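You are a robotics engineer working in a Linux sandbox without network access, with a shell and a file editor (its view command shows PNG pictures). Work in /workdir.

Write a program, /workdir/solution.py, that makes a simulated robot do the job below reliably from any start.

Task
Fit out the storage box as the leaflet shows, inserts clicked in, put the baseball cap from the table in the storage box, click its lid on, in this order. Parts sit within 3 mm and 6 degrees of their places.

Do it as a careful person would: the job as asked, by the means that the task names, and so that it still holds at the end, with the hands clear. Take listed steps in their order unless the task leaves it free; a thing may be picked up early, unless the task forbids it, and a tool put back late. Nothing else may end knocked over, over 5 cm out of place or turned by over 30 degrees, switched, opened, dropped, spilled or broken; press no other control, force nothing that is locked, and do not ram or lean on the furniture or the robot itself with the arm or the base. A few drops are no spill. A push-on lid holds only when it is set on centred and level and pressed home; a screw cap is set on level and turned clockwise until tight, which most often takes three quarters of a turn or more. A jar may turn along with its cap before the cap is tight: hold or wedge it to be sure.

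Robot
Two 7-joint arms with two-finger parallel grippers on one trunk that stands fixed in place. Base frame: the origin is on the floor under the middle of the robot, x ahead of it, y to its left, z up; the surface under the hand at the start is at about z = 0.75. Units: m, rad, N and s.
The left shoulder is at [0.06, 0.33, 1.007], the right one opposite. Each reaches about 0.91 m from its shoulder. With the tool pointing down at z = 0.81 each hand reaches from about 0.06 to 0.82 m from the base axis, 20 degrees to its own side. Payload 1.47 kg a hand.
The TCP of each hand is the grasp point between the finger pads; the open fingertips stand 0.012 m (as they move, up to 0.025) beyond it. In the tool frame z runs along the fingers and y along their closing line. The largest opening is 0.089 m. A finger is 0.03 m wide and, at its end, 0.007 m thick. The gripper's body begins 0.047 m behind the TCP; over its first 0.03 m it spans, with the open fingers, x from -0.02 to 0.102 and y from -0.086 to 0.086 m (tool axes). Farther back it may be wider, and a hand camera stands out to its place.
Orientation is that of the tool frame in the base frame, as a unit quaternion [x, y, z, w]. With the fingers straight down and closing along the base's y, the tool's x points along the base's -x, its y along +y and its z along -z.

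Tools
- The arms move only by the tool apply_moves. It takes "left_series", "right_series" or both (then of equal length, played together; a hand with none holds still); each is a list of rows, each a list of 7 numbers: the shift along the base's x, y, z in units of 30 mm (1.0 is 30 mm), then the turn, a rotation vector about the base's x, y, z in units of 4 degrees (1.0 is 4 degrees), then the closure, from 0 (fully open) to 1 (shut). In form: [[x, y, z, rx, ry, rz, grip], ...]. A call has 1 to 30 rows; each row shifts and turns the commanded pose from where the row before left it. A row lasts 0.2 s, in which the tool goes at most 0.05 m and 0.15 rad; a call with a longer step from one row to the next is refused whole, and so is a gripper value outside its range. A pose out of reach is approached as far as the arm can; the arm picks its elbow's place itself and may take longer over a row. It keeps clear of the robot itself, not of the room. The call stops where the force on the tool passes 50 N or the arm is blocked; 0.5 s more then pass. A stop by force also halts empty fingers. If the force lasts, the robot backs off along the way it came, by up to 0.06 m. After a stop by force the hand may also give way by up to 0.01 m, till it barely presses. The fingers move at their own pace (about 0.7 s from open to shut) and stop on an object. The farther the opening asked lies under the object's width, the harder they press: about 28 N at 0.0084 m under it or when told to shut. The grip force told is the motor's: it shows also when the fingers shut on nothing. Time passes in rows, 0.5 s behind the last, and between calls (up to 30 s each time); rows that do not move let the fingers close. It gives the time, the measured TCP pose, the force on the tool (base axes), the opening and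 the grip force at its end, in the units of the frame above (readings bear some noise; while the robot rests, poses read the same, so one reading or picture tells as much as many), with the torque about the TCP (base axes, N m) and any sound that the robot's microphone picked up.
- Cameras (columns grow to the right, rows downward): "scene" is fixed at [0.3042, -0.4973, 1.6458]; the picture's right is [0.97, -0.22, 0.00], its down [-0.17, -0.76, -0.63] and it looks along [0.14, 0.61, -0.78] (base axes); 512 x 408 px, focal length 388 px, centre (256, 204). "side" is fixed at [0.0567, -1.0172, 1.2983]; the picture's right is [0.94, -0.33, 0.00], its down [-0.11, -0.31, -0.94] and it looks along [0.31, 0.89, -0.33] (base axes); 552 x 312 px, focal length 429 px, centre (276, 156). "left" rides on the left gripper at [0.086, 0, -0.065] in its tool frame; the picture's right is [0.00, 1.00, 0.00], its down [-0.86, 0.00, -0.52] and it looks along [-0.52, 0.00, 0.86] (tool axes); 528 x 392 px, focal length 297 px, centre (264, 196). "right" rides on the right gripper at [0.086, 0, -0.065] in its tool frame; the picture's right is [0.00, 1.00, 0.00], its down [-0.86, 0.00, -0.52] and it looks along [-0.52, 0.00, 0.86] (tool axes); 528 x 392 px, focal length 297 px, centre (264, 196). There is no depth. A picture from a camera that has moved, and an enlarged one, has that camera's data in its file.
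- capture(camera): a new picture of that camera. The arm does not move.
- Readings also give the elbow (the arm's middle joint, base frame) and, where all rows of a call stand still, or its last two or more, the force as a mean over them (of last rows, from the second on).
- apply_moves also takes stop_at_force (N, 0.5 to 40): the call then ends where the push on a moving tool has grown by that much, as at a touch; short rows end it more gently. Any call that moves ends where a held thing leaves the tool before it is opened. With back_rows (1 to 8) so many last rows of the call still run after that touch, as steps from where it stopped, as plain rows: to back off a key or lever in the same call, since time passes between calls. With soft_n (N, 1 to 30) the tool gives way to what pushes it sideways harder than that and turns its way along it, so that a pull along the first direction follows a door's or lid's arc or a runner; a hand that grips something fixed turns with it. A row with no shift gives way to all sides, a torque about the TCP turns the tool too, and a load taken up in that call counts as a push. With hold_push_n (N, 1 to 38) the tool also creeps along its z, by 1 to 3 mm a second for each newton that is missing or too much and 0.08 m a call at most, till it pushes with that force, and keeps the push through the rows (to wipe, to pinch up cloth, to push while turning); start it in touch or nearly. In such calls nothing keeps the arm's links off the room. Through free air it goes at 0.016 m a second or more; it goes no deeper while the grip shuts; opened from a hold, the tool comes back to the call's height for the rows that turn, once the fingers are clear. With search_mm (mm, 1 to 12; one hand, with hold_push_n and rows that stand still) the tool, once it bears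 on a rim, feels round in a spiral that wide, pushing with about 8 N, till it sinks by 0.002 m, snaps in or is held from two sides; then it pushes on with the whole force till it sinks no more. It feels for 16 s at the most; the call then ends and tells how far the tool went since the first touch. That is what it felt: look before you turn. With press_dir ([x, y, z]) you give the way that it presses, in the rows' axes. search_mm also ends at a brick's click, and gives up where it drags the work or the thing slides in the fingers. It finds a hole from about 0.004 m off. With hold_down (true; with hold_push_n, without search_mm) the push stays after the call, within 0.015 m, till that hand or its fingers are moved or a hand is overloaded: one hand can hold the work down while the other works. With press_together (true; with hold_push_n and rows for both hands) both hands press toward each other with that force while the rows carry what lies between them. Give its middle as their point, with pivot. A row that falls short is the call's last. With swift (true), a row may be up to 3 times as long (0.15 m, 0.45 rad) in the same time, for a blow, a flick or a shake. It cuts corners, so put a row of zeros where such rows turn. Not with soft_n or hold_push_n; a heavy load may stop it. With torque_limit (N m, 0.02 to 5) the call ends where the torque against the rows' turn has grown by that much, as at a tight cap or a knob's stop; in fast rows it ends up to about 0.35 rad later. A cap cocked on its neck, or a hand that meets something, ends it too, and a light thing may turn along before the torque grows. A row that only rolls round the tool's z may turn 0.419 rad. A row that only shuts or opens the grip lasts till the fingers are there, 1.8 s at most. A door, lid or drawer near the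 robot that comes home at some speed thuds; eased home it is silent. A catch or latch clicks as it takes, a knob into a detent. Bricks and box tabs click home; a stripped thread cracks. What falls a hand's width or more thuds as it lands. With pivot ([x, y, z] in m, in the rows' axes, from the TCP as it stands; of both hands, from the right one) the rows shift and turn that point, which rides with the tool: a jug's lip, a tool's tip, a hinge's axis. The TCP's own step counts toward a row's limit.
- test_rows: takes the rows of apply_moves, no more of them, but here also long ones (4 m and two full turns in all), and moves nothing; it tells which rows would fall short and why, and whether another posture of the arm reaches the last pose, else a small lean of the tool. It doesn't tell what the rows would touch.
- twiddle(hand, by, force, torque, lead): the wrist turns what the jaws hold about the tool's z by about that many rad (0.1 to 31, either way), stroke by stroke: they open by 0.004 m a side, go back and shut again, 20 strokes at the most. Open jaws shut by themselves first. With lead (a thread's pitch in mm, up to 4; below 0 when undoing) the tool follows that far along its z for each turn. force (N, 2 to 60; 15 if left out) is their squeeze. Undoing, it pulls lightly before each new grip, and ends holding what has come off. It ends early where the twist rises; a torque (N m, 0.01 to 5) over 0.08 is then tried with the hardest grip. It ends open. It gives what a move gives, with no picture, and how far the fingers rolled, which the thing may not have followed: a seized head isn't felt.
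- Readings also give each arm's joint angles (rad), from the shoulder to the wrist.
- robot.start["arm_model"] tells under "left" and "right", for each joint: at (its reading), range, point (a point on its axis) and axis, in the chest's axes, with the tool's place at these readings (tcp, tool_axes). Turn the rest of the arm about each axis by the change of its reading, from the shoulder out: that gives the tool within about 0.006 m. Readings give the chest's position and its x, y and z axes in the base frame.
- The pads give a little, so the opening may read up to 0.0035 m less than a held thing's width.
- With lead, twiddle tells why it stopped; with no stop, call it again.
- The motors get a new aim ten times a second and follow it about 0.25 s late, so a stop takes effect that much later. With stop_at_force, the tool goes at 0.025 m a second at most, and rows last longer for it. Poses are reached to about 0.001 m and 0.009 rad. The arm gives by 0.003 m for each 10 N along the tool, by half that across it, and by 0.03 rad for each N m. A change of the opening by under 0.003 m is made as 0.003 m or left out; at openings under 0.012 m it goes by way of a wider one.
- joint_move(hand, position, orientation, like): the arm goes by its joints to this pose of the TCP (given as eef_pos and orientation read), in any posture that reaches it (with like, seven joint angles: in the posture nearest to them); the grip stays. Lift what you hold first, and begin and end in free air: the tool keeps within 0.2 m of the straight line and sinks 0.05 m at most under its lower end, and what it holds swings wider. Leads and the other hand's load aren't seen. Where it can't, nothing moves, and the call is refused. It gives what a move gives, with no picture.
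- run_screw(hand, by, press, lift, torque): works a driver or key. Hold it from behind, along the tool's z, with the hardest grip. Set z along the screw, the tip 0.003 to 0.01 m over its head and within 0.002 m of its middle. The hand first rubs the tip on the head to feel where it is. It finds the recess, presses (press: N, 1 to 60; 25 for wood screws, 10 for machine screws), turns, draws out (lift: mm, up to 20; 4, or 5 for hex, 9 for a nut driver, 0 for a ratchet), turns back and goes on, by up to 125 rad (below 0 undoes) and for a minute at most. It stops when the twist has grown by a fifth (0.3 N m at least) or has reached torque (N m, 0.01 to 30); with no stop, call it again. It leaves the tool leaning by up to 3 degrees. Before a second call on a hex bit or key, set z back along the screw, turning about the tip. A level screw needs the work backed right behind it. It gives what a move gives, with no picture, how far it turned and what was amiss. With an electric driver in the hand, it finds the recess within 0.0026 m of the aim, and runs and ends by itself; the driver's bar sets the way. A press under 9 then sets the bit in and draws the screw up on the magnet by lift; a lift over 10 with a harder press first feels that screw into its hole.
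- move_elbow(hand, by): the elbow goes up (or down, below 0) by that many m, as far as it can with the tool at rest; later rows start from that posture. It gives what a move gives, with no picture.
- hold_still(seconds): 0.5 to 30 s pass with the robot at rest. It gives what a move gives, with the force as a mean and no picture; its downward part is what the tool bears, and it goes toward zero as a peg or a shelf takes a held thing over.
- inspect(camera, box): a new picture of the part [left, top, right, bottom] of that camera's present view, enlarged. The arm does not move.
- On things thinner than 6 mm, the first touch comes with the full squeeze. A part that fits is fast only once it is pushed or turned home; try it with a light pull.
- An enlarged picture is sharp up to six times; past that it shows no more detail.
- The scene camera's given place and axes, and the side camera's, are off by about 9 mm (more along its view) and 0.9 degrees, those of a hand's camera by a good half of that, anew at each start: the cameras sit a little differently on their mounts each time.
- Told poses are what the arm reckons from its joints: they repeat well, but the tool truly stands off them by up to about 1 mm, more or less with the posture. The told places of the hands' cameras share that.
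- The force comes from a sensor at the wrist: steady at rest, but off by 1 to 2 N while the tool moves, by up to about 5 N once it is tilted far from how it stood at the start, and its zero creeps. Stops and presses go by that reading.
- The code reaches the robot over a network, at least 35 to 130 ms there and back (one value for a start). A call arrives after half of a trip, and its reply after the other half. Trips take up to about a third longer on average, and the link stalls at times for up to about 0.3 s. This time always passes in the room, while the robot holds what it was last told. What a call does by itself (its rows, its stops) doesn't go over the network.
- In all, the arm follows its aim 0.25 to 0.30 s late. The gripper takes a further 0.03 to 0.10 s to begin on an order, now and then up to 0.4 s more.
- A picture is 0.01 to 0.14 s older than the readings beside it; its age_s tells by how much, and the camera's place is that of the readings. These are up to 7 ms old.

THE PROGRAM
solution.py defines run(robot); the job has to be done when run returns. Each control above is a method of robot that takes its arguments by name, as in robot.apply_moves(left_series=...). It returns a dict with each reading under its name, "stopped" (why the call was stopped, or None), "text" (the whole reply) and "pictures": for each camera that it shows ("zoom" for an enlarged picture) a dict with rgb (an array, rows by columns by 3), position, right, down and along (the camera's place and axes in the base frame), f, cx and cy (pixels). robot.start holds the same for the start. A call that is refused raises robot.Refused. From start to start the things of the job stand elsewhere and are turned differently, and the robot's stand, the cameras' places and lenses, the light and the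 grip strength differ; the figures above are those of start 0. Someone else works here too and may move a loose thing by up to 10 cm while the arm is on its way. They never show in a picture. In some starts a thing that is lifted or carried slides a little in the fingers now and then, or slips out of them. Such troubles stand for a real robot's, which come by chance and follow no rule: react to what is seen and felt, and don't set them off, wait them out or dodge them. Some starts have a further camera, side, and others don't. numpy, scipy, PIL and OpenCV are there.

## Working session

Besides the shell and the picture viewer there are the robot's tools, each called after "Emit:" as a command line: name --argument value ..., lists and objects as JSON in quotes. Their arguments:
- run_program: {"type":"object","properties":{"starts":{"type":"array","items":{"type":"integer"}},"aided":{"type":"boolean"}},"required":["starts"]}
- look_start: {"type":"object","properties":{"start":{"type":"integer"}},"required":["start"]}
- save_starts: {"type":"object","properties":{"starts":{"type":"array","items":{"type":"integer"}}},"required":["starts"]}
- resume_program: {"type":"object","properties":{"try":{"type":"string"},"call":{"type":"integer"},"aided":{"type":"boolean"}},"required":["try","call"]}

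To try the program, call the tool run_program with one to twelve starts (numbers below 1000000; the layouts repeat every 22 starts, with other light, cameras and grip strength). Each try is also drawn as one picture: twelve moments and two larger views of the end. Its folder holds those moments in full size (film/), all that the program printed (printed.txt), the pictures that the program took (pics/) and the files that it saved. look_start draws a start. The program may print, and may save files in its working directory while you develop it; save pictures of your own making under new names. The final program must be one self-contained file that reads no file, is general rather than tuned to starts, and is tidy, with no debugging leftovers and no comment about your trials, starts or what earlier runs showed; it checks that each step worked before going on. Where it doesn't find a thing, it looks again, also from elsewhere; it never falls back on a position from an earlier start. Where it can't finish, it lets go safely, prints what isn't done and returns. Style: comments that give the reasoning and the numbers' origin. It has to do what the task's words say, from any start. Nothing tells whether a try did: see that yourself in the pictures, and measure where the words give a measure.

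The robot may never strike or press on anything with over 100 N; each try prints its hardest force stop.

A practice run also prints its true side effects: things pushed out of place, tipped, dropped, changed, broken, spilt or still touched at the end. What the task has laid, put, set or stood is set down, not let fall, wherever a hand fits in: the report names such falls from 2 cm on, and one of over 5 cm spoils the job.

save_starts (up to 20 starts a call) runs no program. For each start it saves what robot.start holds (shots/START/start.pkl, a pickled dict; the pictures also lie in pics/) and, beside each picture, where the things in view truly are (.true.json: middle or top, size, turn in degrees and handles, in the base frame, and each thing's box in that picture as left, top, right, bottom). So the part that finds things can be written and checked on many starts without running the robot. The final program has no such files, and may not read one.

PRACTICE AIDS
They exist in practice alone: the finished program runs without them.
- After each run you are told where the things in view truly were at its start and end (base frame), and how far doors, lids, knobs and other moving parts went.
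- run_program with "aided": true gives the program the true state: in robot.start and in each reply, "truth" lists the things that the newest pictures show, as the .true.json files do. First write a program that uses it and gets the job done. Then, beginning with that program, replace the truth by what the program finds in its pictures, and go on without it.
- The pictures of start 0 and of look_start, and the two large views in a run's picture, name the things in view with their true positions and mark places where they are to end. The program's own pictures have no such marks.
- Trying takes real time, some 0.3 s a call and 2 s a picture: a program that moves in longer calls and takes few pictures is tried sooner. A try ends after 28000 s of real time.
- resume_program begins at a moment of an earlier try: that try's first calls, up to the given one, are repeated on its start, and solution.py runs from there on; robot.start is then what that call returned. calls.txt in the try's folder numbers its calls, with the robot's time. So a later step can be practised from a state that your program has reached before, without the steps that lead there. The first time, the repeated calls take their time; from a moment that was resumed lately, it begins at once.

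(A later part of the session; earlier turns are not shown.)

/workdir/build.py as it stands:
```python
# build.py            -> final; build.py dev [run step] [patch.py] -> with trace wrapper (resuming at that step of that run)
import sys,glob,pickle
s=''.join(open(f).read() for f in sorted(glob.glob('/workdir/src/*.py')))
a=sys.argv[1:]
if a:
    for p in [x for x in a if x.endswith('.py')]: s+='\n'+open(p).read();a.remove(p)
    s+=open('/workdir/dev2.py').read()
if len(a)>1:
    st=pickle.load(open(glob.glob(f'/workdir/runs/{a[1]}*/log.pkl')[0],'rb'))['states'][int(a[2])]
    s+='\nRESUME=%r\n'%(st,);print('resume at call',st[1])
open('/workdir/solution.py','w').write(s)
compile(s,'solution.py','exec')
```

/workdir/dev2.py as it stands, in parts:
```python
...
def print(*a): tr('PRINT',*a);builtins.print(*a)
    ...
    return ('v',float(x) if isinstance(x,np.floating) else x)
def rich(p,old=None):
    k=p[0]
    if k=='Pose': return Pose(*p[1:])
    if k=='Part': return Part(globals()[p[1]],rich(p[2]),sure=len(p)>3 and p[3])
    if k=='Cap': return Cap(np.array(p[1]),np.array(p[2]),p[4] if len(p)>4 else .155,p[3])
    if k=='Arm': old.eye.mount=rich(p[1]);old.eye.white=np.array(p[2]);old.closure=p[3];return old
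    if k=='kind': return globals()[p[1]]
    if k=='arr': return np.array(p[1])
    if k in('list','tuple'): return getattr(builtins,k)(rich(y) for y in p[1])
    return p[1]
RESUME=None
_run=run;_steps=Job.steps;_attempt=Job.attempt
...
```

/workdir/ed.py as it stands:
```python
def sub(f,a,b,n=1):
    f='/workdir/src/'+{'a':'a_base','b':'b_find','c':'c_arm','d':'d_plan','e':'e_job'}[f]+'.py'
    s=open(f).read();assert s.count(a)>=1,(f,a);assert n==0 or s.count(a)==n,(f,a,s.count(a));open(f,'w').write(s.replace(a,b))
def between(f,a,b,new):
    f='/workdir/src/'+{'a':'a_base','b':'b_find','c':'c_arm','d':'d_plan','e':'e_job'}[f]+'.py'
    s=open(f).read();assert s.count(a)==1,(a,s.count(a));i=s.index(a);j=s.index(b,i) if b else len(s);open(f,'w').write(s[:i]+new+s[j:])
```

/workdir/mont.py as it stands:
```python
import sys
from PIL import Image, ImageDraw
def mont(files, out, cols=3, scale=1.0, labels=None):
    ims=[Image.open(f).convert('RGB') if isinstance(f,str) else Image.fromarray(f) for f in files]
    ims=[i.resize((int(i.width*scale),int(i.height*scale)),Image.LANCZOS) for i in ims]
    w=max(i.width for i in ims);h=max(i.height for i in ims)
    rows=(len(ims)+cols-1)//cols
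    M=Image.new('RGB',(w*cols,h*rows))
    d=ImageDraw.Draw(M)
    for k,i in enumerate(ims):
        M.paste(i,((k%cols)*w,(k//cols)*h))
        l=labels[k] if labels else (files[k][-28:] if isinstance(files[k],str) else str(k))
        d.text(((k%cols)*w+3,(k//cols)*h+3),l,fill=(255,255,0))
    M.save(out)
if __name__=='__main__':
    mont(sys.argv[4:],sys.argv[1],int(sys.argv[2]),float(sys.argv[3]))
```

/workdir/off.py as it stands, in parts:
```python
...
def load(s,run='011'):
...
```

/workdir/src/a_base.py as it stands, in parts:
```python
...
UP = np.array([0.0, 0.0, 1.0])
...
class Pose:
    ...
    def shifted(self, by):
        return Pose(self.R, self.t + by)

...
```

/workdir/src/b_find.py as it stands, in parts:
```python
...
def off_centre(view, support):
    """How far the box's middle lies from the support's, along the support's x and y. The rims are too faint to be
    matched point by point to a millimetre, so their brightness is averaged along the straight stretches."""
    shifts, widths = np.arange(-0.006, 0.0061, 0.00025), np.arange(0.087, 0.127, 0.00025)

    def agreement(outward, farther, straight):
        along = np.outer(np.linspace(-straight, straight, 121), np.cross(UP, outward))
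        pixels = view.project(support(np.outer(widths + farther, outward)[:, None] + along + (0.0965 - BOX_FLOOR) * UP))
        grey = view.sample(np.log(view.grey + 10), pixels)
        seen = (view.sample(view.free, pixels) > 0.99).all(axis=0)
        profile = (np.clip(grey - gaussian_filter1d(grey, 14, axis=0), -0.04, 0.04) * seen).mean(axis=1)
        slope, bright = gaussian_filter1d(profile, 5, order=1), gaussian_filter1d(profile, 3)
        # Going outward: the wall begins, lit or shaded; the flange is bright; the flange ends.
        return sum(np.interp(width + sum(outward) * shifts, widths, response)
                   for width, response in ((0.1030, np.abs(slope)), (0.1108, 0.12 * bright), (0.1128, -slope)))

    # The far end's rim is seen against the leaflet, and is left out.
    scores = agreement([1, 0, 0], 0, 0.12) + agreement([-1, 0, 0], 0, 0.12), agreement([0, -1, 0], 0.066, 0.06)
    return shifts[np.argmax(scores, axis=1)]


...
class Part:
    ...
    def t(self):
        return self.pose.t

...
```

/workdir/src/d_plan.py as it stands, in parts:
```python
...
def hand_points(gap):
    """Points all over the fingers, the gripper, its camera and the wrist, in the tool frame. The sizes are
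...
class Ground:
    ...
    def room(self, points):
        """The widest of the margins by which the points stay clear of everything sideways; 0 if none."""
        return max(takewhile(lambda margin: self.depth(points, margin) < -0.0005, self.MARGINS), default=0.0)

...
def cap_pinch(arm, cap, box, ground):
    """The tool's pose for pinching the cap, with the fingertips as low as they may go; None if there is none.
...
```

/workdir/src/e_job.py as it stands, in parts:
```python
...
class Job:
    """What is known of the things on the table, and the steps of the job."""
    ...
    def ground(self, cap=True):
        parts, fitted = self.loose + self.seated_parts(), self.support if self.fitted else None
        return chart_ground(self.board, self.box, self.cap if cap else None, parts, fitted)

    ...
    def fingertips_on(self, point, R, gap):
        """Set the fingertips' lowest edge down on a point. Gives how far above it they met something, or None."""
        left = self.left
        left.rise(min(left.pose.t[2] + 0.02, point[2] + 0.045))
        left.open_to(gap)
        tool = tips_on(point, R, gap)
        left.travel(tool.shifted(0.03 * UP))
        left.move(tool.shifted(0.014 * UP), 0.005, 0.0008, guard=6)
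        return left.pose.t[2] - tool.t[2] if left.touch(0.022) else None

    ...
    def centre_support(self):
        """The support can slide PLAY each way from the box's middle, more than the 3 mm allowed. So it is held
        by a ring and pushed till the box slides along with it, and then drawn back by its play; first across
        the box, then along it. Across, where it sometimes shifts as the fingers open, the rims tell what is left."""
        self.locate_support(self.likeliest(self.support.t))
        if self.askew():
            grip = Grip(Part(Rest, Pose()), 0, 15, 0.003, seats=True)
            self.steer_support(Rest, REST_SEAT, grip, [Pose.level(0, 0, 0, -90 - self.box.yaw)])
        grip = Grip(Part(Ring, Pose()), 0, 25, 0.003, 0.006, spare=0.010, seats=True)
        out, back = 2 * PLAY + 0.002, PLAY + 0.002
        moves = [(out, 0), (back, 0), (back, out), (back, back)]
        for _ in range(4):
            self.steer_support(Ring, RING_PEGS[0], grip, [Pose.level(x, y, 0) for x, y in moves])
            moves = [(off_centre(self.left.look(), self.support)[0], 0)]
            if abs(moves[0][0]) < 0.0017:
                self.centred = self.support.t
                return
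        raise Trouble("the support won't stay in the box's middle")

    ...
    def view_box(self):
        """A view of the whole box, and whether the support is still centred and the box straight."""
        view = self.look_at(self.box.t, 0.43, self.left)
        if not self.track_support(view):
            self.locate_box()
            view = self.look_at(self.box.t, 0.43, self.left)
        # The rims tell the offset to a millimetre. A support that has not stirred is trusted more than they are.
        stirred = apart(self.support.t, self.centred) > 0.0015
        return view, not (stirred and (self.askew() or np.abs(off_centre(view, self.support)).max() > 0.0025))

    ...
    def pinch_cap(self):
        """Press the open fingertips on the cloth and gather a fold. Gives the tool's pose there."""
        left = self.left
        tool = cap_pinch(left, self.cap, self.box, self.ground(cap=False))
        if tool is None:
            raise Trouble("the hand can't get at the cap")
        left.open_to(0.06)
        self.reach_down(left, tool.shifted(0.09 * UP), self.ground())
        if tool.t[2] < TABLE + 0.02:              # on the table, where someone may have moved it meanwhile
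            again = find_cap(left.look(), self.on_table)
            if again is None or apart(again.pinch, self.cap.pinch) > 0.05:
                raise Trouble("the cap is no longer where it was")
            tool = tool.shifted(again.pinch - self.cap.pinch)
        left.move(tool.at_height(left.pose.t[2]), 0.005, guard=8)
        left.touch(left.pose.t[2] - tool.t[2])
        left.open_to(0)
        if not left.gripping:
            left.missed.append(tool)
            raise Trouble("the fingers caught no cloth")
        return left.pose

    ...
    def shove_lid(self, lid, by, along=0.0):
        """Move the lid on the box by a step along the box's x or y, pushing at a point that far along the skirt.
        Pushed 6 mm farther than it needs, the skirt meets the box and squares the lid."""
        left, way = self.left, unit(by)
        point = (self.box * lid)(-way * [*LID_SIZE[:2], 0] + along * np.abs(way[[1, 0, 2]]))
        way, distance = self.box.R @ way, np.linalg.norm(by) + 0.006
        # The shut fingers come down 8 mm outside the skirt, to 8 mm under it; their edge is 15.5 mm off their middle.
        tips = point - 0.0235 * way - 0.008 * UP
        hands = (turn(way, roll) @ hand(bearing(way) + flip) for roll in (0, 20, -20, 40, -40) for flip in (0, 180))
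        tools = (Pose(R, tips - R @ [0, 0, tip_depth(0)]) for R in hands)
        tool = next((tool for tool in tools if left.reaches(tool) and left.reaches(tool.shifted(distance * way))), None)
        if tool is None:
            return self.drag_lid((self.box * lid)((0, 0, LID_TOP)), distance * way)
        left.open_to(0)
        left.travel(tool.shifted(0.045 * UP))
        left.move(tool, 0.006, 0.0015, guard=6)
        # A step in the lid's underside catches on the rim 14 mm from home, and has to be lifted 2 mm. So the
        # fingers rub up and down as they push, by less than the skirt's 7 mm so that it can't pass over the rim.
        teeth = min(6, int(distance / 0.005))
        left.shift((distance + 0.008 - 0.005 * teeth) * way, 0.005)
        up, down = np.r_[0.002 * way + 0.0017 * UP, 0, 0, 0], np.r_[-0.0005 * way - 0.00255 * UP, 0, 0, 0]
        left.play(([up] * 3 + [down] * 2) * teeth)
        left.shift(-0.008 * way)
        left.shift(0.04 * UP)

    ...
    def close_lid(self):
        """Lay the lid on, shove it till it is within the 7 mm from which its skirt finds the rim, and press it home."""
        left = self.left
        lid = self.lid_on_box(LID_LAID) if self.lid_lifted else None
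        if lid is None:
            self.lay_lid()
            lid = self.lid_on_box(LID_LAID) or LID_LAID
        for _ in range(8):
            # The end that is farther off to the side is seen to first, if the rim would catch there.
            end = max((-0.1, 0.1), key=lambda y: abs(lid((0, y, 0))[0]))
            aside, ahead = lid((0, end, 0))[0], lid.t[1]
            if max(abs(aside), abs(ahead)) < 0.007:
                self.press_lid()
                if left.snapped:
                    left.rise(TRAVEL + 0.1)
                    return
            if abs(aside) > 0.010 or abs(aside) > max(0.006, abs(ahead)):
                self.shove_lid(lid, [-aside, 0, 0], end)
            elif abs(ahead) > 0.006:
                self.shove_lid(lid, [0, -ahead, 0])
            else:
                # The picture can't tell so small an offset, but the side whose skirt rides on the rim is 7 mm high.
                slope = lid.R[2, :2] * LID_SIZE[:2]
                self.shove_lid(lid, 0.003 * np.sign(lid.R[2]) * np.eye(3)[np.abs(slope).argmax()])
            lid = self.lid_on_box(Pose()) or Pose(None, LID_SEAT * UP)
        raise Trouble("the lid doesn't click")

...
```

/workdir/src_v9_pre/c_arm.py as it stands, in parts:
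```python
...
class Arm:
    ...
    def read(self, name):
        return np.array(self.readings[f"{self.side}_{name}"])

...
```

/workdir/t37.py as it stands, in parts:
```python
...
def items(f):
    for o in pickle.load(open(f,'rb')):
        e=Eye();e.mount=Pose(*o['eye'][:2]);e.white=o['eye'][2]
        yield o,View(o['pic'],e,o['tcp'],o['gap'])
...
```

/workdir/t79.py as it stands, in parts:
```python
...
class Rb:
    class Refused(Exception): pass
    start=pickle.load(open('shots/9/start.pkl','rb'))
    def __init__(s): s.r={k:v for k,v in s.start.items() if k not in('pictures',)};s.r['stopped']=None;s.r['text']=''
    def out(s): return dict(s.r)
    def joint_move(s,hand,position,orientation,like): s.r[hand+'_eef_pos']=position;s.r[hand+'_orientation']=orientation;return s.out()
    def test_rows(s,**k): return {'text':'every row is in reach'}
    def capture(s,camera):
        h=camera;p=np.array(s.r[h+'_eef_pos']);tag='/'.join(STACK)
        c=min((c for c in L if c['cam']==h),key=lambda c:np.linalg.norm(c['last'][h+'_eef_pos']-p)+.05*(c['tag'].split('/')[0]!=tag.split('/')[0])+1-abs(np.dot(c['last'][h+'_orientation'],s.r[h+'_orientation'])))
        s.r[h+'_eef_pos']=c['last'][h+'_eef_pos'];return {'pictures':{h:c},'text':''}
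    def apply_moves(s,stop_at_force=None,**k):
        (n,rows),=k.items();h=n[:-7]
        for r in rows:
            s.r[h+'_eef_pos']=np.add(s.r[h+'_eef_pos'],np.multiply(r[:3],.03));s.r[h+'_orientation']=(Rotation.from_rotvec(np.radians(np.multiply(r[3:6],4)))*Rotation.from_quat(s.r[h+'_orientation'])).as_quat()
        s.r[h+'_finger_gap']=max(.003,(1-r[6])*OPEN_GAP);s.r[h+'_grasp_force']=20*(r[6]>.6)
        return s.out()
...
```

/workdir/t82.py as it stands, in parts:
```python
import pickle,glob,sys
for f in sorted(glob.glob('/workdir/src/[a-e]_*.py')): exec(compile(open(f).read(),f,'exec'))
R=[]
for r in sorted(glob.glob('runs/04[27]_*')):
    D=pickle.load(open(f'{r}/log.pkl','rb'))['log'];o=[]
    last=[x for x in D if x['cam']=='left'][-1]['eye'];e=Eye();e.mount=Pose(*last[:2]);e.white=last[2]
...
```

```bash
cd /workdir && rm -rf src_v9 && cp -r src src_v9 && python3 - <<'E'
from ed import *
sub('b','''    return shifts[np.argmax(scores, axis=1)]
''','''    # Across the box, the reading's zero lies at 0.7 mm.
    return shifts[np.argmax(scores, axis=1)] - [0.0007, 0]
''')
sub('e','if abs(moves[0][0]) < 0.0017:','if abs(moves[0][0]) < 0.0012:')
sub('e','np.abs(off_centre(view, self.support)).max() > 0.0025))','np.hypot(*off_centre(view, self.support)) > 0.002))')
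sub('e','''        left = self.left
        tool = cap_pinch(left, self.cap, self.box, self.ground(cap=False))
''','''        left, ground = self.left, self.ground(cap=False)
        tool = cap_pinch(left, self.cap, self.box, ground)
''')
sub('e','''            tool = tool.shifted(again.pinch - self.cap.pinch)
''','''            # Propped up on the box, it only seems to have moved, towards the wall.
            if ground.room(tool.shifted(again.pinch - self.cap.pinch + 0.025 * UP)(hand_points(0.06))):
                tool = tool.shifted(again.pinch - self.cap.pinch)
''')
sub('e','''        Pushed 6 mm farther than it needs, the skirt meets the box and squares the lid."""''','''        Pushed 4 mm farther than it needs, the skirt meets the box and squares the lid. The box slides by that
        much, which is kept short because the support creeps in a sliding box."""''')
sub('e','np.linalg.norm(by) + 0.006','np.linalg.norm(by) + 0.004')
sub('e','self.shove_lid(lid, 0.003 * np.sign','self.shove_lid(lid, 0.005 * np.sign')
E
cat > t83.py <<'E'
# is the second-look shift allowed at the normal cap poses?
import pickle,glob,sys,builtins
for f in sorted(glob.glob('/workdir/src/[a-e]_*.py')): exec(compile(open(f).read(),f,'exec'))
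src=open('dev2.py').read();exec(src[src.index('def rich'):src.index('RESUME=None')])
class Rb: start=pickle.load(open('shots/9/start.pkl','rb'))
for r in sorted(glob.glob('runs/04[27]_*')):
    S=pickle.load(open(f'{r}/log.pkl','rb'))['states'];j=Job(Rb)
    for n,p in S[max(S)-1][2].items(): setattr(j,n,rich(p,getattr(j,n,None)))
    g=j.ground(cap=False);t=cap_pinch(j.left,j.cap,j.box,g)
    print(r[14:],t and [g.room(t.shifted([x,y,.025])(hand_points(.06))) for x,y in((0,0),(0,.01),(-.02,0))],end='; ')
E
python3 t83.py
```

```text
49 [0.02, 0.01, 0.02]; 50 [0.02, 0.02, 0.02]; 53 [0.02, 0.02, 0.02]; 54 [0.02, 0.01, 0.02]; 55 [0.04, 0.02, 0.04]; 56 [0.04, 0.02, 0.04]; 57 [0.04, 0.02, 0.04]; 59 [0.04, 0.02, 0.04]; 61 [0.04, 0.04, 0.04]; 63 [0.04, 0.02, 0.04]; 64 [0.02, 0.01, 0.02]; 65 [0.02, 0.02, 0.02]; 106 [0.04, 0.02, 0.04]; 108 [0.02, 0.02, 0.02]; 23 [0.04, 0.02, 0.04]; 25 [0.04, 0.02, 0.04]; 26 [0.04, 0.02, 0.04]; 27 [0.02, 0.02, 0.02]; 29 [0.02, 0.01, 0.02]; 30 [0.02, 0.01, 0.02]; 31 [0.04, 0.02, 0.04]; 38 [0.04, 0.04, 0.04]; 39 [0.04, 0.04, 0.04]; 43 [0.02, 0.02, 0.02]; 
```

```bash
cd /workdir && python3 build.py dev && timeout 500 python3 t79.py 2>&1 | tail -7; python3 build.py && python3 lint.py; awk 'length>120' solution.py | wc -l; grep -n "tr(\|INJ\|pickle\|open(" solution.py; wc -l solution.py; rm -rf src_v10; cp -r src src_v10
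```

```text
fitting a drying capsule: the drying capsule is no longer where it was
fitting a drying capsule: the drying capsule is no longer where it was
checking the inserts: the brim rest doesn't go into its seat
putting in the cap: the support is no longer where it was
clicking the lid on: the lid is nowhere to be seen
The box is fitted out, the cap is in it and the lid is clicked on.
[] 2724
unused {'x', 'run'}
unused attrs set()
unknown attrs {'Refused', 'test_rows', 'apply_moves', 'start', 'capture', 'joint_move'}
0
2328:            if [str(t) for t in troubles[-4:] if not isinstance(t, Slip)] == [str(troubles[-1])] * 4:
2349 solution.py
```

Emit:
run_program --starts '[112,113,114,115,116,117,118,119,120,121,122,123]'

```text
start 112: the program ran to its end; ended at 946 s after 609 calls; force stops 0; side effects: none; picture: runs/048_start112/film.png
truly, at the start (base frame, m): storage box middle [0.609, 0.342, 0.8], turned -92.0 degrees; crown support middle [0.412, 0.105, 0.779], turned 85.0 degrees; brim rest middle [0.334, -0.244, 0.768], turned -165.0 degrees; cedar ring middle [0.508, -0.238, 0.766], turned -157.0 degrees; drying capsule middle [0.536, -0.087, 0.76], turned 22.0 degrees; cedar ring middle [0.462, -0.092, 0.766], turned 160.0 degrees; drying capsule middle [0.445, -0.176, 0.768], turned -174.0 degrees; baseball cap middle [0.711, 0.098, 0.766], its own corners [[0.572, 0.177, 0.758], [0.576, 0.031, 0.756], [0.789, 0.021, 0.77], [0.785, 0.153, 0.756]], 73% lying open; storage box top [0.609, 0.342, 0.753], turned -92.0 degrees; box lid middle [0.565, 0.657, 0.758], turned -94.0 degrees; cap storage board middle [0.415, -0.035, 0.754], turned -90.0 degrees
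truly, at the end (base frame, m): storage box middle [0.625, 0.337, 0.8], turned -91.0 degrees; crown support middle [0.624, 0.337, 0.774], turned -91.0 degrees; brim rest middle [0.525, 0.339, 0.765], turned 89.0 degrees; cedar ring middle [0.716, 0.336, 0.763], turned -107.0 degrees; cedar ring middle [0.632, 0.337, 0.763], turned -156.0 degrees; baseball cap middle [0.637, 0.345, 0.789], its own corners [[0.488, 0.38, 0.77], [0.541, 0.246, 0.757], [0.741, 0.308, 0.796], [0.68, 0.369, 0.756]], 60% lying open; storage box top [0.625, 0.337, 0.753], turned -91.0 degrees; box lid middle [0.625, 0.337, 0.85], turned -90.0 degrees; cap brush middle [0.559, -0.578, 0.766], turned -62.0 degrees; lint roller roll middle [0.572, -0.757, 0.776], turned to 0.0 degrees (shut 0.0, open 360.0); cap storage leaflet middle [0.925, 0.477, 0.883], turned -88.0 degrees; lint roller middle [0.565, -0.808, 0.776], turned 82.0 degrees
truly, parts that move: lint roller roll turns from 0 (shut) to 360 (open) degrees: 0 at the start, 0 to 0 on the way, 0 at the end
fitting a drying capsule: the drying capsule is no longer where it was
fitting a drying capsule: the drying capsule doesn't click in this way up
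The box is fitted out, the cap is in it and the lid is clicked on.

start 113: the program ran to its end; ended at 978 s after 626 calls; force stops 0; side effects: none; picture: runs/048_start113/film.png
truly, at the start (base frame, m): storage box middle [0.613, 0.358, 0.8], turned -88.0 degrees; crown support middle [0.477, 0.045, 0.779], turned 113.0 degrees; brim rest middle [0.404, -0.266, 0.768], turned 156.0 degrees; cedar ring middle [0.368, -0.158, 0.766], turned -15.0 degrees; drying capsule middle [0.55, -0.223, 0.76], turned 3.0 degrees; cedar ring middle [0.448, -0.181, 0.766], turned 91.0 degrees; drying capsule middle [0.48, -0.117, 0.768], turned 67.0 degrees; baseball cap middle [0.711, 0.097, 0.769], its own corners [[0.573, 0.177, 0.76], [0.575, 0.031, 0.767], [0.79, 0.021, 0.766], [0.786, 0.151, 0.754]], 73% lying open; storage box top [0.613, 0.358, 0.753], turned -88.0 degrees; box lid middle [0.55, 0.67, 0.758], turned -90.0 degrees; cap storage board middle [0.415, -0.022, 0.754], turned -87.0 degrees
truly, at the end (base frame, m): storage box middle [0.629, 0.354, 0.8], turned -89.0 degrees; crown support middle [0.627, 0.355, 0.774], turned -88.0 degrees; brim rest middle [0.529, 0.352, 0.765], turned 92.0 degrees; cedar ring middle [0.635, 0.355, 0.763], turned 46.0 degrees; cedar ring middle [0.719, 0.358, 0.763], turned 152.0 degrees; drying capsule middle [0.591, 0.354, 0.77], turned -147.0 degrees; baseball cap middle [0.642, 0.36, 0.788], its own corners [[0.492, 0.393, 0.77], [0.548, 0.261, 0.755], [0.75, 0.319, 0.783], [0.687, 0.398, 0.766]], 59% lying open; storage box top [0.629, 0.354, 0.753], turned -89.0 degrees; box lid middle [0.629, 0.354, 0.85], turned -89.0 degrees; cap brush middle [0.559, -0.578, 0.766], turned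 -62.0 degrees; lint roller roll middle [0.572, -0.757, 0.776], turned to 0.0 degrees (shut 0.0, open 360.0); cap storage leaflet middle [0.922, 0.403, 0.883], turned -89.0 degrees; lint roller middle [0.565, -0.808, 0.776], turned 82.0 degrees
truly, parts that move: lint roller roll turns from 0 (shut) to 360 (open) degrees: 0 at the start, 0 to 0 on the way, 0 at the end
fitting a drying capsule: the drying capsule doesn't click in this way up
The box is fitted out, the cap is in it and the lid is clicked on.

start 114: the program ran to its end; ended at 1194 s after 770 calls; force stops 0; side effects: none; picture: runs/048_start114/film.png
truly, at the start (base frame, m): storage box middle [0.649, 0.307, 0.8], turned -88.0 degrees; crown support middle [0.556, -0.025, 0.779], turned 65.0 degrees; brim rest middle [0.37, -0.305, 0.768], turned 48.0 degrees; cedar ring middle [0.572, -0.261, 0.766], turned -65.0 degrees; drying capsule middle [0.453, -0.285, 0.768], turned -58.0 degrees; cedar ring middle [0.5, -0.21, 0.766], turned 147.0 degrees; drying capsule middle [0.512, -0.273, 0.768], turned 178.0 degrees; baseball cap middle [0.758, 0.049, 0.766], its own corners [[0.621, 0.13, 0.753], [0.622, -0.017, 0.762], [0.836, -0.028, 0.774], [0.833, 0.103, 0.756]], 72% lying open; storage box top [0.649, 0.307, 0.753], turned -88.0 degrees; box lid middle [0.588, 0.619, 0.758], turned -90.0 degrees; cap storage board middle [0.48, -0.081, 0.754], turned -92.0 degrees
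truly, at the end (base frame, m): storage box middle [0.666, 0.3, 0.8], turned -89.0 degrees; crown support middle [0.665, 0.3, 0.774], turned -89.0 degrees; brim rest middle [0.567, 0.298, 0.765], turned -89.0 degrees; cedar ring middle [0.757, 0.303, 0.763], turned -34.0 degrees; drying capsule middle [0.715, 0.302, 0.77], turned 152.0 degrees; cedar ring middle [0.673, 0.301, 0.763], turned -165.0 degrees; drying capsule middle [0.629, 0.3, 0.77], turned -111.0 degrees; baseball cap middle [0.678, 0.31, 0.789], its own corners [[0.529, 0.339, 0.77], [0.583, 0.206, 0.755], [0.783, 0.277, 0.796], [0.722, 0.335, 0.756]], 60% lying open; storage box top [0.666, 0.3, 0.753], turned -89.0 degrees; box lid middle [0.666, 0.3, 0.85], turned -88.0 degrees; cap brush middle [0.609, -0.628, 0.766], turned -62.0 degrees; cap storage leaflet middle [0.962, 0.439, 0.883], turned -85.0 degrees
fitting a cedar ring: what the left hand held has slipped out
fitting a drying capsule: the drying capsule doesn't click in this way up
fitting a drying capsule: what the left hand held has slipped out
The box is fitted out, the cap is in it and the lid is clicked on.

start 115: the program ran to its end; ended at 1127 s after 735 calls; force stops 0; side effects: none; picture: runs/048_start115/film.png
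truly, at the start (base frame, m): storage box middle [0.62, 0.198, 0.8], turned -91.0 degrees; crown support middle [0.512, -0.113, 0.779], turned -127.0 degrees; brim rest middle [0.402, -0.42, 0.768], turned -59.0 degrees; cedar ring middle [0.359, -0.323, 0.766], turned -91.0 degrees; drying capsule middle [0.486, -0.359, 0.768], turned 168.0 degrees; cedar ring middle [0.429, -0.325, 0.766], turned -91.0 degrees; drying capsule middle [0.516, -0.404, 0.768], turned 160.0 degrees; baseball cap middle [0.712, -0.056, 0.775], its own corners [[0.571, 0.016, 0.76], [0.578, -0.124, 0.803], [0.79, -0.13, 0.76], [0.784, -0.001, 0.752]], 71% lying open; storage box top [0.62, 0.198, 0.753], turned -91.0 degrees; box lid middle [0.573, 0.513, 0.758], turned -93.0 degrees; cap storage board middle [0.431, -0.2, 0.754], turned -91.0 degrees
truly, at the end (base frame, m): storage box middle [0.635, 0.188, 0.8], turned -92.0 degrees; crown support middle [0.633, 0.189, 0.774], turned -92.0 degrees; brim rest middle [0.536, 0.192, 0.765], turned -92.0 degrees; cedar ring middle [0.641, 0.189, 0.763], turned -64.0 degrees; drying capsule middle [0.597, 0.19, 0.77], turned -170.0 degrees; cedar ring middle [0.725, 0.187, 0.763], turned -36.0 degrees; drying capsule middle [0.683, 0.188, 0.77], turned -158.0 degrees; baseball cap middle [0.646, 0.198, 0.789], its own corners [[0.498, 0.234, 0.77], [0.546, 0.1, 0.755], [0.75, 0.16, 0.795], [0.691, 0.219, 0.756]], 61% lying open; storage box top [0.635, 0.188, 0.753], turned -92.0 degrees; box lid middle [0.635, 0.188, 0.85], turned -91.0 degrees; cap brush middle [0.559, -0.728, 0.766], turned -62.0 degrees; cap storage leaflet middle [0.934, 0.228, 0.883], turned -91.0 degrees
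fitting a drying capsule: the drying capsule doesn't click in this way up
fitting a drying capsule: the drying capsule doesn't click in this way up
The box is fitted out, the cap is in it and the lid is clicked on.

start 116: the program ran to its end; ended at 865 s after 597 calls; force stops 0; side effects: none; picture: runs/048_start116/film.png
truly, at the start (base frame, m): storage box middle [0.575, 0.2, 0.8], turned -89.0 degrees; crown support middle [0.382, -0.049, 0.779], turned -98.0 degrees; brim rest middle [0.355, -0.436, 0.765], turned 5.0 degrees; cedar ring middle [0.306, -0.365, 0.766], turned -172.0 degrees; drying capsule middle [0.36, -0.385, 0.768], turned 15.0 degrees; cedar ring middle [0.447, -0.233, 0.766], turned 111.0 degrees; drying capsule middle [0.432, -0.301, 0.768], turned 101.0 degrees; baseball cap middle [0.661, -0.052, 0.767], its own corners [[0.522, 0.027, 0.759], [0.526, -0.12, 0.761], [0.74, -0.129, 0.768], [0.735, 0.003, 0.755]], 72% lying open; storage box top [0.575, 0.2, 0.753], turned -89.0 degrees; box lid middle [0.515, 0.513, 0.758], turned -91.0 degrees; cap storage board middle [0.374, -0.183, 0.754], turned -90.0 degrees
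truly, at the end (base frame, m): storage box middle [0.591, 0.191, 0.8], turned -89.0 degrees; crown support middle [0.589, 0.191, 0.774], turned -89.0 degrees; brim rest middle [0.491, 0.188, 0.765], turned -89.0 degrees; cedar ring middle [0.681, 0.193, 0.763], turned -98.0 degrees; drying capsule middle [0.639, 0.192, 0.77], turned -172.0 degrees; cedar ring middle [0.597, 0.191, 0.763], turned 173.0 degrees; drying capsule middle [0.553, 0.19, 0.77], turned 86.0 degrees; baseball cap middle [0.6, 0.199, 0.788], its own corners [[0.451, 0.231, 0.77], [0.504, 0.098, 0.757], [0.706, 0.164, 0.797], [0.643, 0.225, 0.756]], 60% lying open; storage box top [0.591, 0.191, 0.753], turned -89.0 degrees; box lid middle [0.591, 0.191, 0.85], turned -89.0 degrees; cap brush middle [0.509, -0.728, 0.766], turned -62.0 degrees; cap storage leaflet middle [0.876, 0.258, 0.883], turned -90.0 degrees
fitting a drying capsule: the fingers missed the drying capsule
The box is fitted out, the cap is in it and the lid is clicked on.

start 117: the program ran to its end; ended at 762 s after 499 calls; force stops 0; side effects: none; picture: runs/048_start117/film.png
truly, at the start (base frame, m): storage box middle [0.619, 0.294, 0.8], turned -88.0 degrees; crown support middle [0.54, 0.047, 0.78], turned -96.0 degrees; brim rest middle [0.432, -0.334, 0.768], turned -156.0 degrees; cedar ring middle [0.493, -0.253, 0.766], turned 120.0 degrees; drying capsule middle [0.549, -0.296, 0.768], turned -64.0 degrees; cedar ring middle [0.562, -0.112, 0.766], turned -90.0 degrees; drying capsule middle [0.382, -0.123, 0.768], turned -44.0 degrees; baseball cap middle [0.766, 0.048, 0.774], its own corners [[0.629, 0.127, 0.779], [0.634, -0.018, 0.783], [0.843, -0.033, 0.765], [0.835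, 0.097, 0.759]], 68% lying open; storage box top [0.619, 0.294, 0.753], turned -88.0 degrees; box lid middle [0.555, 0.606, 0.758], turned -90.0 degrees; cap storage board middle [0.466, -0.094, 0.754], turned -84.0 degrees
truly, at the end (base frame, m): storage box middle [0.632, 0.287, 0.8], turned -88.0 degrees; crown support middle [0.632, 0.287, 0.774], turned -88.0 degrees; brim rest middle [0.534, 0.283, 0.765], turned 92.0 degrees; cedar ring middle [0.724, 0.29, 0.763], turned 176.0 degrees; drying capsule middle [0.682, 0.289, 0.77], turned -92.0 degrees; cedar ring middle [0.64, 0.287, 0.763], turned -39.0 degrees; drying capsule middle [0.596, 0.285, 0.77], turned 169.0 degrees; baseball cap middle [0.644, 0.292, 0.788], its own corners [[0.494, 0.327, 0.77], [0.544, 0.193, 0.756], [0.749, 0.247, 0.792], [0.688, 0.327, 0.759]], 61% lying open; storage box top [0.632, 0.287, 0.753], turned -88.0 degrees; box lid middle [0.632, 0.287, 0.85], turned -87.0 degrees; cap brush middle [0.609, -0.628, 0.766], turned -62.0 degrees; cap storage leaflet middle [0.931, 0.271, 0.883], turned -86.0 degrees; lint roller roll middle [0.622, -0.807, 0.776], turned to 0.0 degrees (shut 0.0, open 360.0)
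truly, parts that move: lint roller roll turns from 0 (shut) to 360 (open) degrees: 0 at the start, 0 to 0 on the way, 0 at the end
The box is fitted out, the cap is in it and the lid is clicked on.

start 118: the program ran to its end; ended at 1139 s after 739 calls; force stops 0; side effects: none; picture: runs/048_start118/film.png
truly, at the start (base frame, m): storage box middle [0.653, 0.207, 0.8], turned -89.0 degrees; crown support middle [0.527, -0.048, 0.779], turned 78.0 degrees; brim rest middle [0.456, -0.418, 0.768], turned 113.0 degrees; cedar ring middle [0.391, -0.312, 0.766], turned -97.0 degrees; drying capsule middle [0.381, -0.237, 0.768], turned 39.0 degrees; cedar ring middle [0.452, -0.311, 0.766], turned 9.0 degrees; drying capsule middle [0.358, -0.401, 0.768], turned -144.0 degrees; baseball cap middle [0.762, -0.052, 0.769], its own corners [[0.623, 0.027, 0.76], [0.625, -0.119, 0.767], [0.84, -0.129, 0.766], [0.836, 0.002, 0.754]], 73% lying open; storage box top [0.653, 0.207, 0.753], turned -89.0 degrees; box lid middle [0.595, 0.52, 0.758], turned -91.0 degrees; cap storage board middle [0.475, -0.196, 0.754], turned -97.0 degrees
truly, at the end (base frame, m): storage box middle [0.668, 0.204, 0.8], turned -88.0 degrees; crown support middle [0.668, 0.205, 0.774], turned -88.0 degrees; brim rest middle [0.569, 0.201, 0.765], turned 92.0 degrees; cedar ring middle [0.76, 0.209, 0.763], turned -34.0 degrees; drying capsule middle [0.632, 0.204, 0.77], turned -176.0 degrees; cedar ring middle [0.676, 0.205, 0.763], turned 27.0 degrees; drying capsule middle [0.718, 0.207, 0.77], turned 158.0 degrees; baseball cap middle [0.678, 0.212, 0.79], its own corners [[0.528, 0.241, 0.769], [0.586, 0.11, 0.755], [0.787, 0.183, 0.793],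 [0.724, 0.24, 0.756]], 58% lying open; storage box top [0.668, 0.204, 0.753], turned -88.0 degrees; box lid middle [0.668, 0.204, 0.85], turned -88.0 degrees; cap storage leaflet middle [0.965, 0.206, 0.883], turned -84.0 degrees; cap brush middle [0.609, -0.728, 0.766], turned -62.0 degrees
fitting a drying capsule: the drying capsule doesn't click in this way up
fitting a drying capsule: the drying capsule doesn't click in this way up
The box is fitted out, the cap is in it and the lid is clicked on.

start 119: the program ran to its end; ended at 1069 s after 690 calls; force stops 0; side effects: none; picture: runs/048_start119/film.png
truly, at the start (base frame, m): storage box middle [0.457, 0.298, 0.8], turned -90.0 degrees; crown support middle [0.4, 0.08, 0.779], turned 91.0 degrees; brim rest middle [0.294, -0.309, 0.768], turned -45.0 degrees; cedar ring middle [0.272, -0.2, 0.766], turned -92.0 degrees; drying capsule middle [0.408, -0.244, 0.768], turned 54.0 degrees; cedar ring middle [0.407, -0.331, 0.763], turned -1.0 degrees; drying capsule middle [0.345, -0.199, 0.768], turned -114.0 degrees; baseball cap middle [0.66, 0.045, 0.766], its own corners [[0.522, 0.125, 0.766], [0.525, -0.022, 0.757], [0.74, -0.03, 0.768], [0.734, 0.101, 0.756]], 73% lying open; storage box top [0.457, 0.298, 0.753], turned -90.0 degrees; box lid middle [0.405, 0.613, 0.758], turned -92.0 degrees; cap storage board middle [0.346, -0.077, 0.754], turned -92.0 degrees
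truly, at the end (base frame, m): storage box middle [0.476, 0.294, 0.8], turned -91.0 degrees; crown support middle [0.476, 0.294, 0.774], turned -91.0 degrees; brim rest middle [0.377, 0.296, 0.765], turned -91.0 degrees; cedar ring middle [0.484, 0.294, 0.763], turned -48.0 degrees; drying capsule middle [0.526, 0.293, 0.77], turned -60.0 degrees; cedar ring middle [0.568, 0.292, 0.763], turned -36.0 degrees; drying capsule middle [0.44, 0.295, 0.77], turned -109.0 degrees; baseball cap middle [0.488, 0.302, 0.788], its own corners [[0.339, 0.338, 0.77], [0.388, 0.204, 0.755], [0.592, 0.263, 0.795], [0.532, 0.325, 0.756]], 59% lying open; storage box top [0.476, 0.294, 0.753], turned -91.0 degrees; box lid middle [0.476, 0.294, 0.85], turned -91.0 degrees; cap brush middle [0.509, -0.628, 0.766], turned -62.0 degrees; lint roller roll middle [0.522, -0.807, 0.776], turned to 0.0 degrees (shut 0.0, open 360.0); lint roller middle [0.515, -0.858, 0.776], turned 82.0 degrees; sponge middle [0.69, -0.685, 0.766]
truly, parts that move: lint roller roll turns from 0 (shut) to 360 (open) degrees: 0 at the start, 0 to 0 on the way, 0 at the end
fitting a cedar ring: what the right hand held has slipped out
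fitting a drying capsule: the drying capsule doesn't click in this way up
fitting a drying capsule: the drying capsule doesn't click in this way up
The box is fitted out, the cap is in it and the lid is clicked on.

start 120: the program ran to its end; ended at 1010 s after 649 calls; force stops 0; side effects: none; picture: runs/048_start120/film.png
truly, at the start (base frame, m): storage box middle [0.559, 0.252, 0.8], turned -89.0 degrees; crown support middle [0.464, -0.042, 0.779], turned -126.0 degrees; brim rest middle [0.31, -0.295, 0.768], turned -85.0 degrees; cedar ring middle [0.403, -0.263, 0.766], turned 86.0 degrees; drying capsule middle [0.417, -0.341, 0.768], turned 33.0 degrees; cedar ring middle [0.492, -0.387, 0.764], turned -152.0 degrees; drying capsule middle [0.557, -0.391, 0.76], turned -41.0 degrees; baseball cap middle [0.712, 0.0, 0.766], its own corners [[0.577, 0.084, 0.753], [0.574, -0.063, 0.762], [0.788, -0.079, 0.769], [0.788, 0.052, 0.754]], 73% lying open; storage box top [0.559, 0.252, 0.753], turned -89.0 degrees; box lid middle [0.503, 0.565, 0.758], turned -91.0 degrees; cap storage board middle [0.411, -0.138, 0.754], turned -92.0 degrees
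truly, at the end (base frame, m): storage box middle [0.567, 0.246, 0.8], turned -89.0 degrees; crown support middle [0.567, 0.247, 0.774], turned -89.0 degrees; brim rest middle [0.47, 0.246, 0.765], turned -89.0 degrees; cedar ring middle [0.575, 0.247, 0.763], turned 52.0 degrees; drying capsule middle [0.531, 0.247, 0.77], turned 169.0 degrees; cedar ring middle [0.659, 0.248, 0.763], turned 26.0 degrees; drying capsule middle [0.617, 0.248, 0.77], turned -69.0 degrees; baseball cap middle [0.577, 0.255, 0.788], its own corners [[0.427, 0.285, 0.769], [0.482, 0.153, 0.755], [0.683, 0.22, 0.796], [0.621, 0.28, 0.756]], 60% lying open; storage box top [0.567, 0.246, 0.753], turned -89.0 degrees; box lid middle [0.567, 0.246, 0.85], turned -90.0 degrees; cap brush middle [0.559, -0.678, 0.766], turned -62.0 degrees; cap storage leaflet middle [0.907, 0.391, 0.883], turned -83.0 degrees
fitting a cedar ring: what the left hand held has slipped out
fitting a drying capsule: the drying capsule doesn't click in this way up
The box is fitted out, the cap is in it and the lid is clicked on.

start 121: the program ran to its end; ended at 1130 s after 723 calls; force stops 0; side effects: none; picture: runs/048_start121/film.png
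truly, at the start (base frame, m): storage box middle [0.649, 0.302, 0.8], turned -90.0 degrees; crown support middle [0.458, 0.009, 0.779], turned -5.0 degrees; brim rest middle [0.398, -0.324, 0.768], turned -39.0 degrees; cedar ring middle [0.364, -0.216, 0.766], turned -89.0 degrees; drying capsule middle [0.52, -0.326, 0.768], turned 12.0 degrees; cedar ring middle [0.434, -0.214, 0.766], turned -89.0 degrees; drying capsule middle [0.479, -0.264, 0.768], turned -70.0 degrees; baseball cap middle [0.759, 0.046, 0.764], its own corners [[0.622, 0.127, 0.753], [0.624, -0.02, 0.752], [0.838, -0.03, 0.77], [0.834, 0.101, 0.756]], 72% lying open; storage box top [0.649, 0.302, 0.753], turned -90.0 degrees; box lid middle [0.597, 0.616, 0.758], turned -92.0 degrees; cap storage board middle [0.432, -0.089, 0.754], turned -89.0 degrees
truly, at the end (base frame, m): storage box middle [0.667, 0.295, 0.8], turned -91.0 degrees; crown support middle [0.667, 0.296, 0.774], turned -91.0 degrees; brim rest middle [0.569, 0.298, 0.765], turned -91.0 degrees; cedar ring middle [0.759, 0.295, 0.763], turned -31.0 degrees; drying capsule middle [0.717, 0.296, 0.77], turned 160.0 degrees; cedar ring middle [0.675, 0.296, 0.763], turned -65.0 degrees; drying capsule middle [0.631, 0.297, 0.77], turned -98.0 degrees; baseball cap middle [0.68, 0.302, 0.79], its own corners [[0.532, 0.338, 0.77], [0.583, 0.205, 0.755], [0.786, 0.271, 0.791], [0.728, 0.326, 0.756]], 58% lying open; storage box top [0.667, 0.295, 0.753], turned -91.0 degrees; box lid middle [0.667, 0.295, 0.85], turned -91.0 degrees; cap brush middle [0.609, -0.628, 0.766], turned -62.0 degrees; cap storage leaflet middle [0.973, 0.238, 0.883], turned -91.0 degrees; lint roller roll middle [0.622, -0.807, 0.776], turned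 to 0.0 degrees (shut 0.0, open 360.0)
truly, parts that move: lint roller roll turns from 0 (shut) to 360 (open) degrees: 0 at the start, 0 to 0 on the way, 0 at the end
fitting a cedar ring: what the left hand held has slipped out
fitting a drying capsule: the drying capsule doesn't click in this way up
fitting a drying capsule: what the left hand held has slipped out
fitting a drying capsule: the drying capsule doesn't click in this way up
The box is fitted out, the cap is in it and the lid is clicked on.

start 122: the program ran to its end; ended at 991 s after 621 calls; force stops 0; side effects: none; picture: runs/048_start122/film.png
truly, at the start (base frame, m): storage box middle [0.563, 0.208, 0.8], turned -88.0 degrees; crown support middle [0.349, -0.089, 0.779], turned 3.0 degrees; brim rest middle [0.329, -0.372, 0.768], turned 3.0 degrees; cedar ring middle [0.266, -0.303, 0.766], turned -66.0 degrees; drying capsule middle [0.409, -0.406, 0.768], turned 170.0 degrees; cedar ring middle [0.36, -0.296, 0.766], turned -87.0 degrees; drying capsule middle [0.433, -0.33, 0.768], turned 160.0 degrees; baseball cap middle [0.659, -0.054, 0.764], its own corners [[0.522, 0.027, 0.753], [0.524, -0.12, 0.752], [0.738, -0.13, 0.77], [0.734, 0.001, 0.755]], 73% lying open; storage box top [0.563, 0.208, 0.753], turned -88.0 degrees; box lid middle [0.5, 0.52, 0.758], turned -90.0 degrees; cap storage board middle [0.354, -0.171, 0.754], turned -87.0 degrees
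truly, at the end (base frame, m): storage box middle [0.578, 0.199, 0.8], turned -88.0 degrees; crown support middle [0.578, 0.199, 0.774], turned -87.0 degrees; brim rest middle [0.479, 0.194, 0.765], turned 93.0 degrees; cedar ring middle [0.669, 0.203, 0.763], turned 11.0 degrees; drying capsule middle [0.628, 0.201, 0.77], turned 160.0 degrees; cedar ring middle [0.586, 0.199, 0.763], turned -38.0 degrees; drying capsule middle [0.542, 0.197, 0.77], turned -104.0 degrees; baseball cap middle [0.589, 0.207, 0.789], its own corners [[0.439, 0.235, 0.769], [0.495, 0.104, 0.755], [0.695, 0.175, 0.795], [0.632, 0.232, 0.756]], 60% lying open; storage box top [0.578, 0.199, 0.753], turned -88.0 degrees; box lid middle [0.578, 0.199, 0.85], turned -87.0 degrees; cap brush middle [0.509, -0.728, 0.766], turned -62.0 degrees; cap storage leaflet middle [0.881, 0.226, 0.883], turned -89.0 degrees
fitting a drying capsule: the drying capsule doesn't click in this way up
The box is fitted out, the cap is in it and the lid is clicked on.

start 123: the program ran to its end; ended at 780 s after 506 calls; force stops 0; side effects: none; picture: runs/048_start123/film.png
truly, at the start (base frame, m): storage box middle [0.613, 0.258, 0.8], turned -88.0 degrees; crown support middle [0.418, -0.041, 0.779], turned 1.0 degrees; brim rest middle [0.345, -0.329, 0.768], turned 170.0 degrees; cedar ring middle [0.356, -0.236, 0.766], turned -57.0 degrees; drying capsule middle [0.509, -0.342, 0.768], turned 127.0 degrees; cedar ring middle [0.42, -0.248, 0.766], turned -89.0 degrees; drying capsule middle [0.485, -0.286, 0.768], turned -143.0 degrees; baseball cap middle [0.709, -0.004, 0.764], its own corners [[0.572, 0.077, 0.753], [0.574, -0.07, 0.752], [0.788, -0.08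, 0.77], [0.784, 0.051, 0.755]], 73% lying open; storage box top [0.613, 0.258, 0.753], turned -88.0 degrees; box lid middle [0.55, 0.57, 0.758], turned -90.0 degrees; cap storage board middle [0.418, -0.123, 0.754], turned -89.0 degrees
truly, at the end (base frame, m): storage box middle [0.626, 0.252, 0.8], turned -88.0 degrees; crown support middle [0.627, 0.252, 0.774], turned -88.0 degrees; brim rest middle [0.529, 0.249, 0.765], turned 92.0 degrees; cedar ring middle [0.635, 0.252, 0.763], turned -34.0 degrees; drying capsule middle [0.591, 0.251, 0.77], turned -105.0 degrees; cedar ring middle [0.718, 0.255, 0.763], turned -28.0 degrees; drying capsule middle [0.676, 0.254, 0.77], turned 62.0 degrees; baseball cap middle [0.638, 0.261, 0.789], its own corners [[0.488, 0.29, 0.77], [0.544, 0.158, 0.756], [0.744, 0.227, 0.796], [0.68, 0.288, 0.756]], 60% lying open; storage box top [0.626, 0.252, 0.753], turned -88.0 degrees; box lid middle [0.626, 0.252, 0.85], turned -88.0 degrees; cap brush middle [0.559, -0.678, 0.766], turned -62.0 degrees; cap storage leaflet middle [0.919, 0.372, 0.883], turned -90.0 degrees
truly, parts that move: lint roller roll turns from 0 (shut) to 360 (open) degrees: 0 at the start, 0 to 0 on the way, 0 at the end
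fitting a drying capsule: the fingers missed the drying capsule
The box is fitted out, the cap is in it and the lid is clicked on.
```

```bash
cd /workdir; tail -32 runs/048_start113/calls.txt | cut -c1-150; ls runs/048_start112/pics | tail -24 | tr '\n' ' '; sed -n '/def cleanview/,/^def /p' off.py
```

```text
595 929.5 s joint_move
596 931.3 s apply_moves
597 934.0 s apply_moves
598 936.8 s apply_moves
599 943.4 s apply_moves
600 944.2 s apply_moves
601 945.7 s apply_moves
602 947.1 s apply_moves
603 948.5 s apply_moves
604 950.6 s joint_move
605 952.4 s apply_moves
606 952.5 s capture
607 955.5 s apply_moves
608 956.9 s joint_move
609 958.5 s apply_moves
610 960.1 s apply_moves
611 961.2 s apply_moves
612 962.2 s apply_moves
613 965.3 s apply_moves
614 966.5 s apply_moves
615 967.4 s apply_moves
616 968.2 s apply_moves
617 969.0 s apply_moves
618 969.9 s apply_moves
619 970.7 s apply_moves
620 971.5 s apply_moves
621 972.3 s apply_moves
622 973.1 s apply_moves
623 974.0 s apply_moves
624 975.0 s apply_moves
625 976.0 s apply_moves
626 978.2 s apply_moves
555_left.json 555_left.png 556_left.json 556_left.png 558_left.json 558_left.png 561_left.json 561_left.png 564_left.json 564_left.png 583_left.json 583_left.png 586_left.json 586_left.png 587_left.json 587_left.png 603_left.json 603_left.png 604_left.json 604_left.png 630_left.json 630_left.png 644_left.json 644_left.png def cleanview(run,n,gap=None):
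    "a View from a clean run's left picture"
    if run not in _e:
        ps=[cleanpic(f) for f in sorted(glob.glob(f'/workdir/runs/{run}/pics/*_left.png'))[1:3]];e=_e[run]=Eye();calibrate(e,ps);balance(e,ps)
    c=cleanpic(f'/workdir/runs/{run}/pics/{n:03d}_left.png');R=np.c_[c['right'],c['down'],c['along']]@MOUNT.R.T
    return View(c,_e[run],c['position']-R@MOUNT.t,gap or OPEN_GAP)
```

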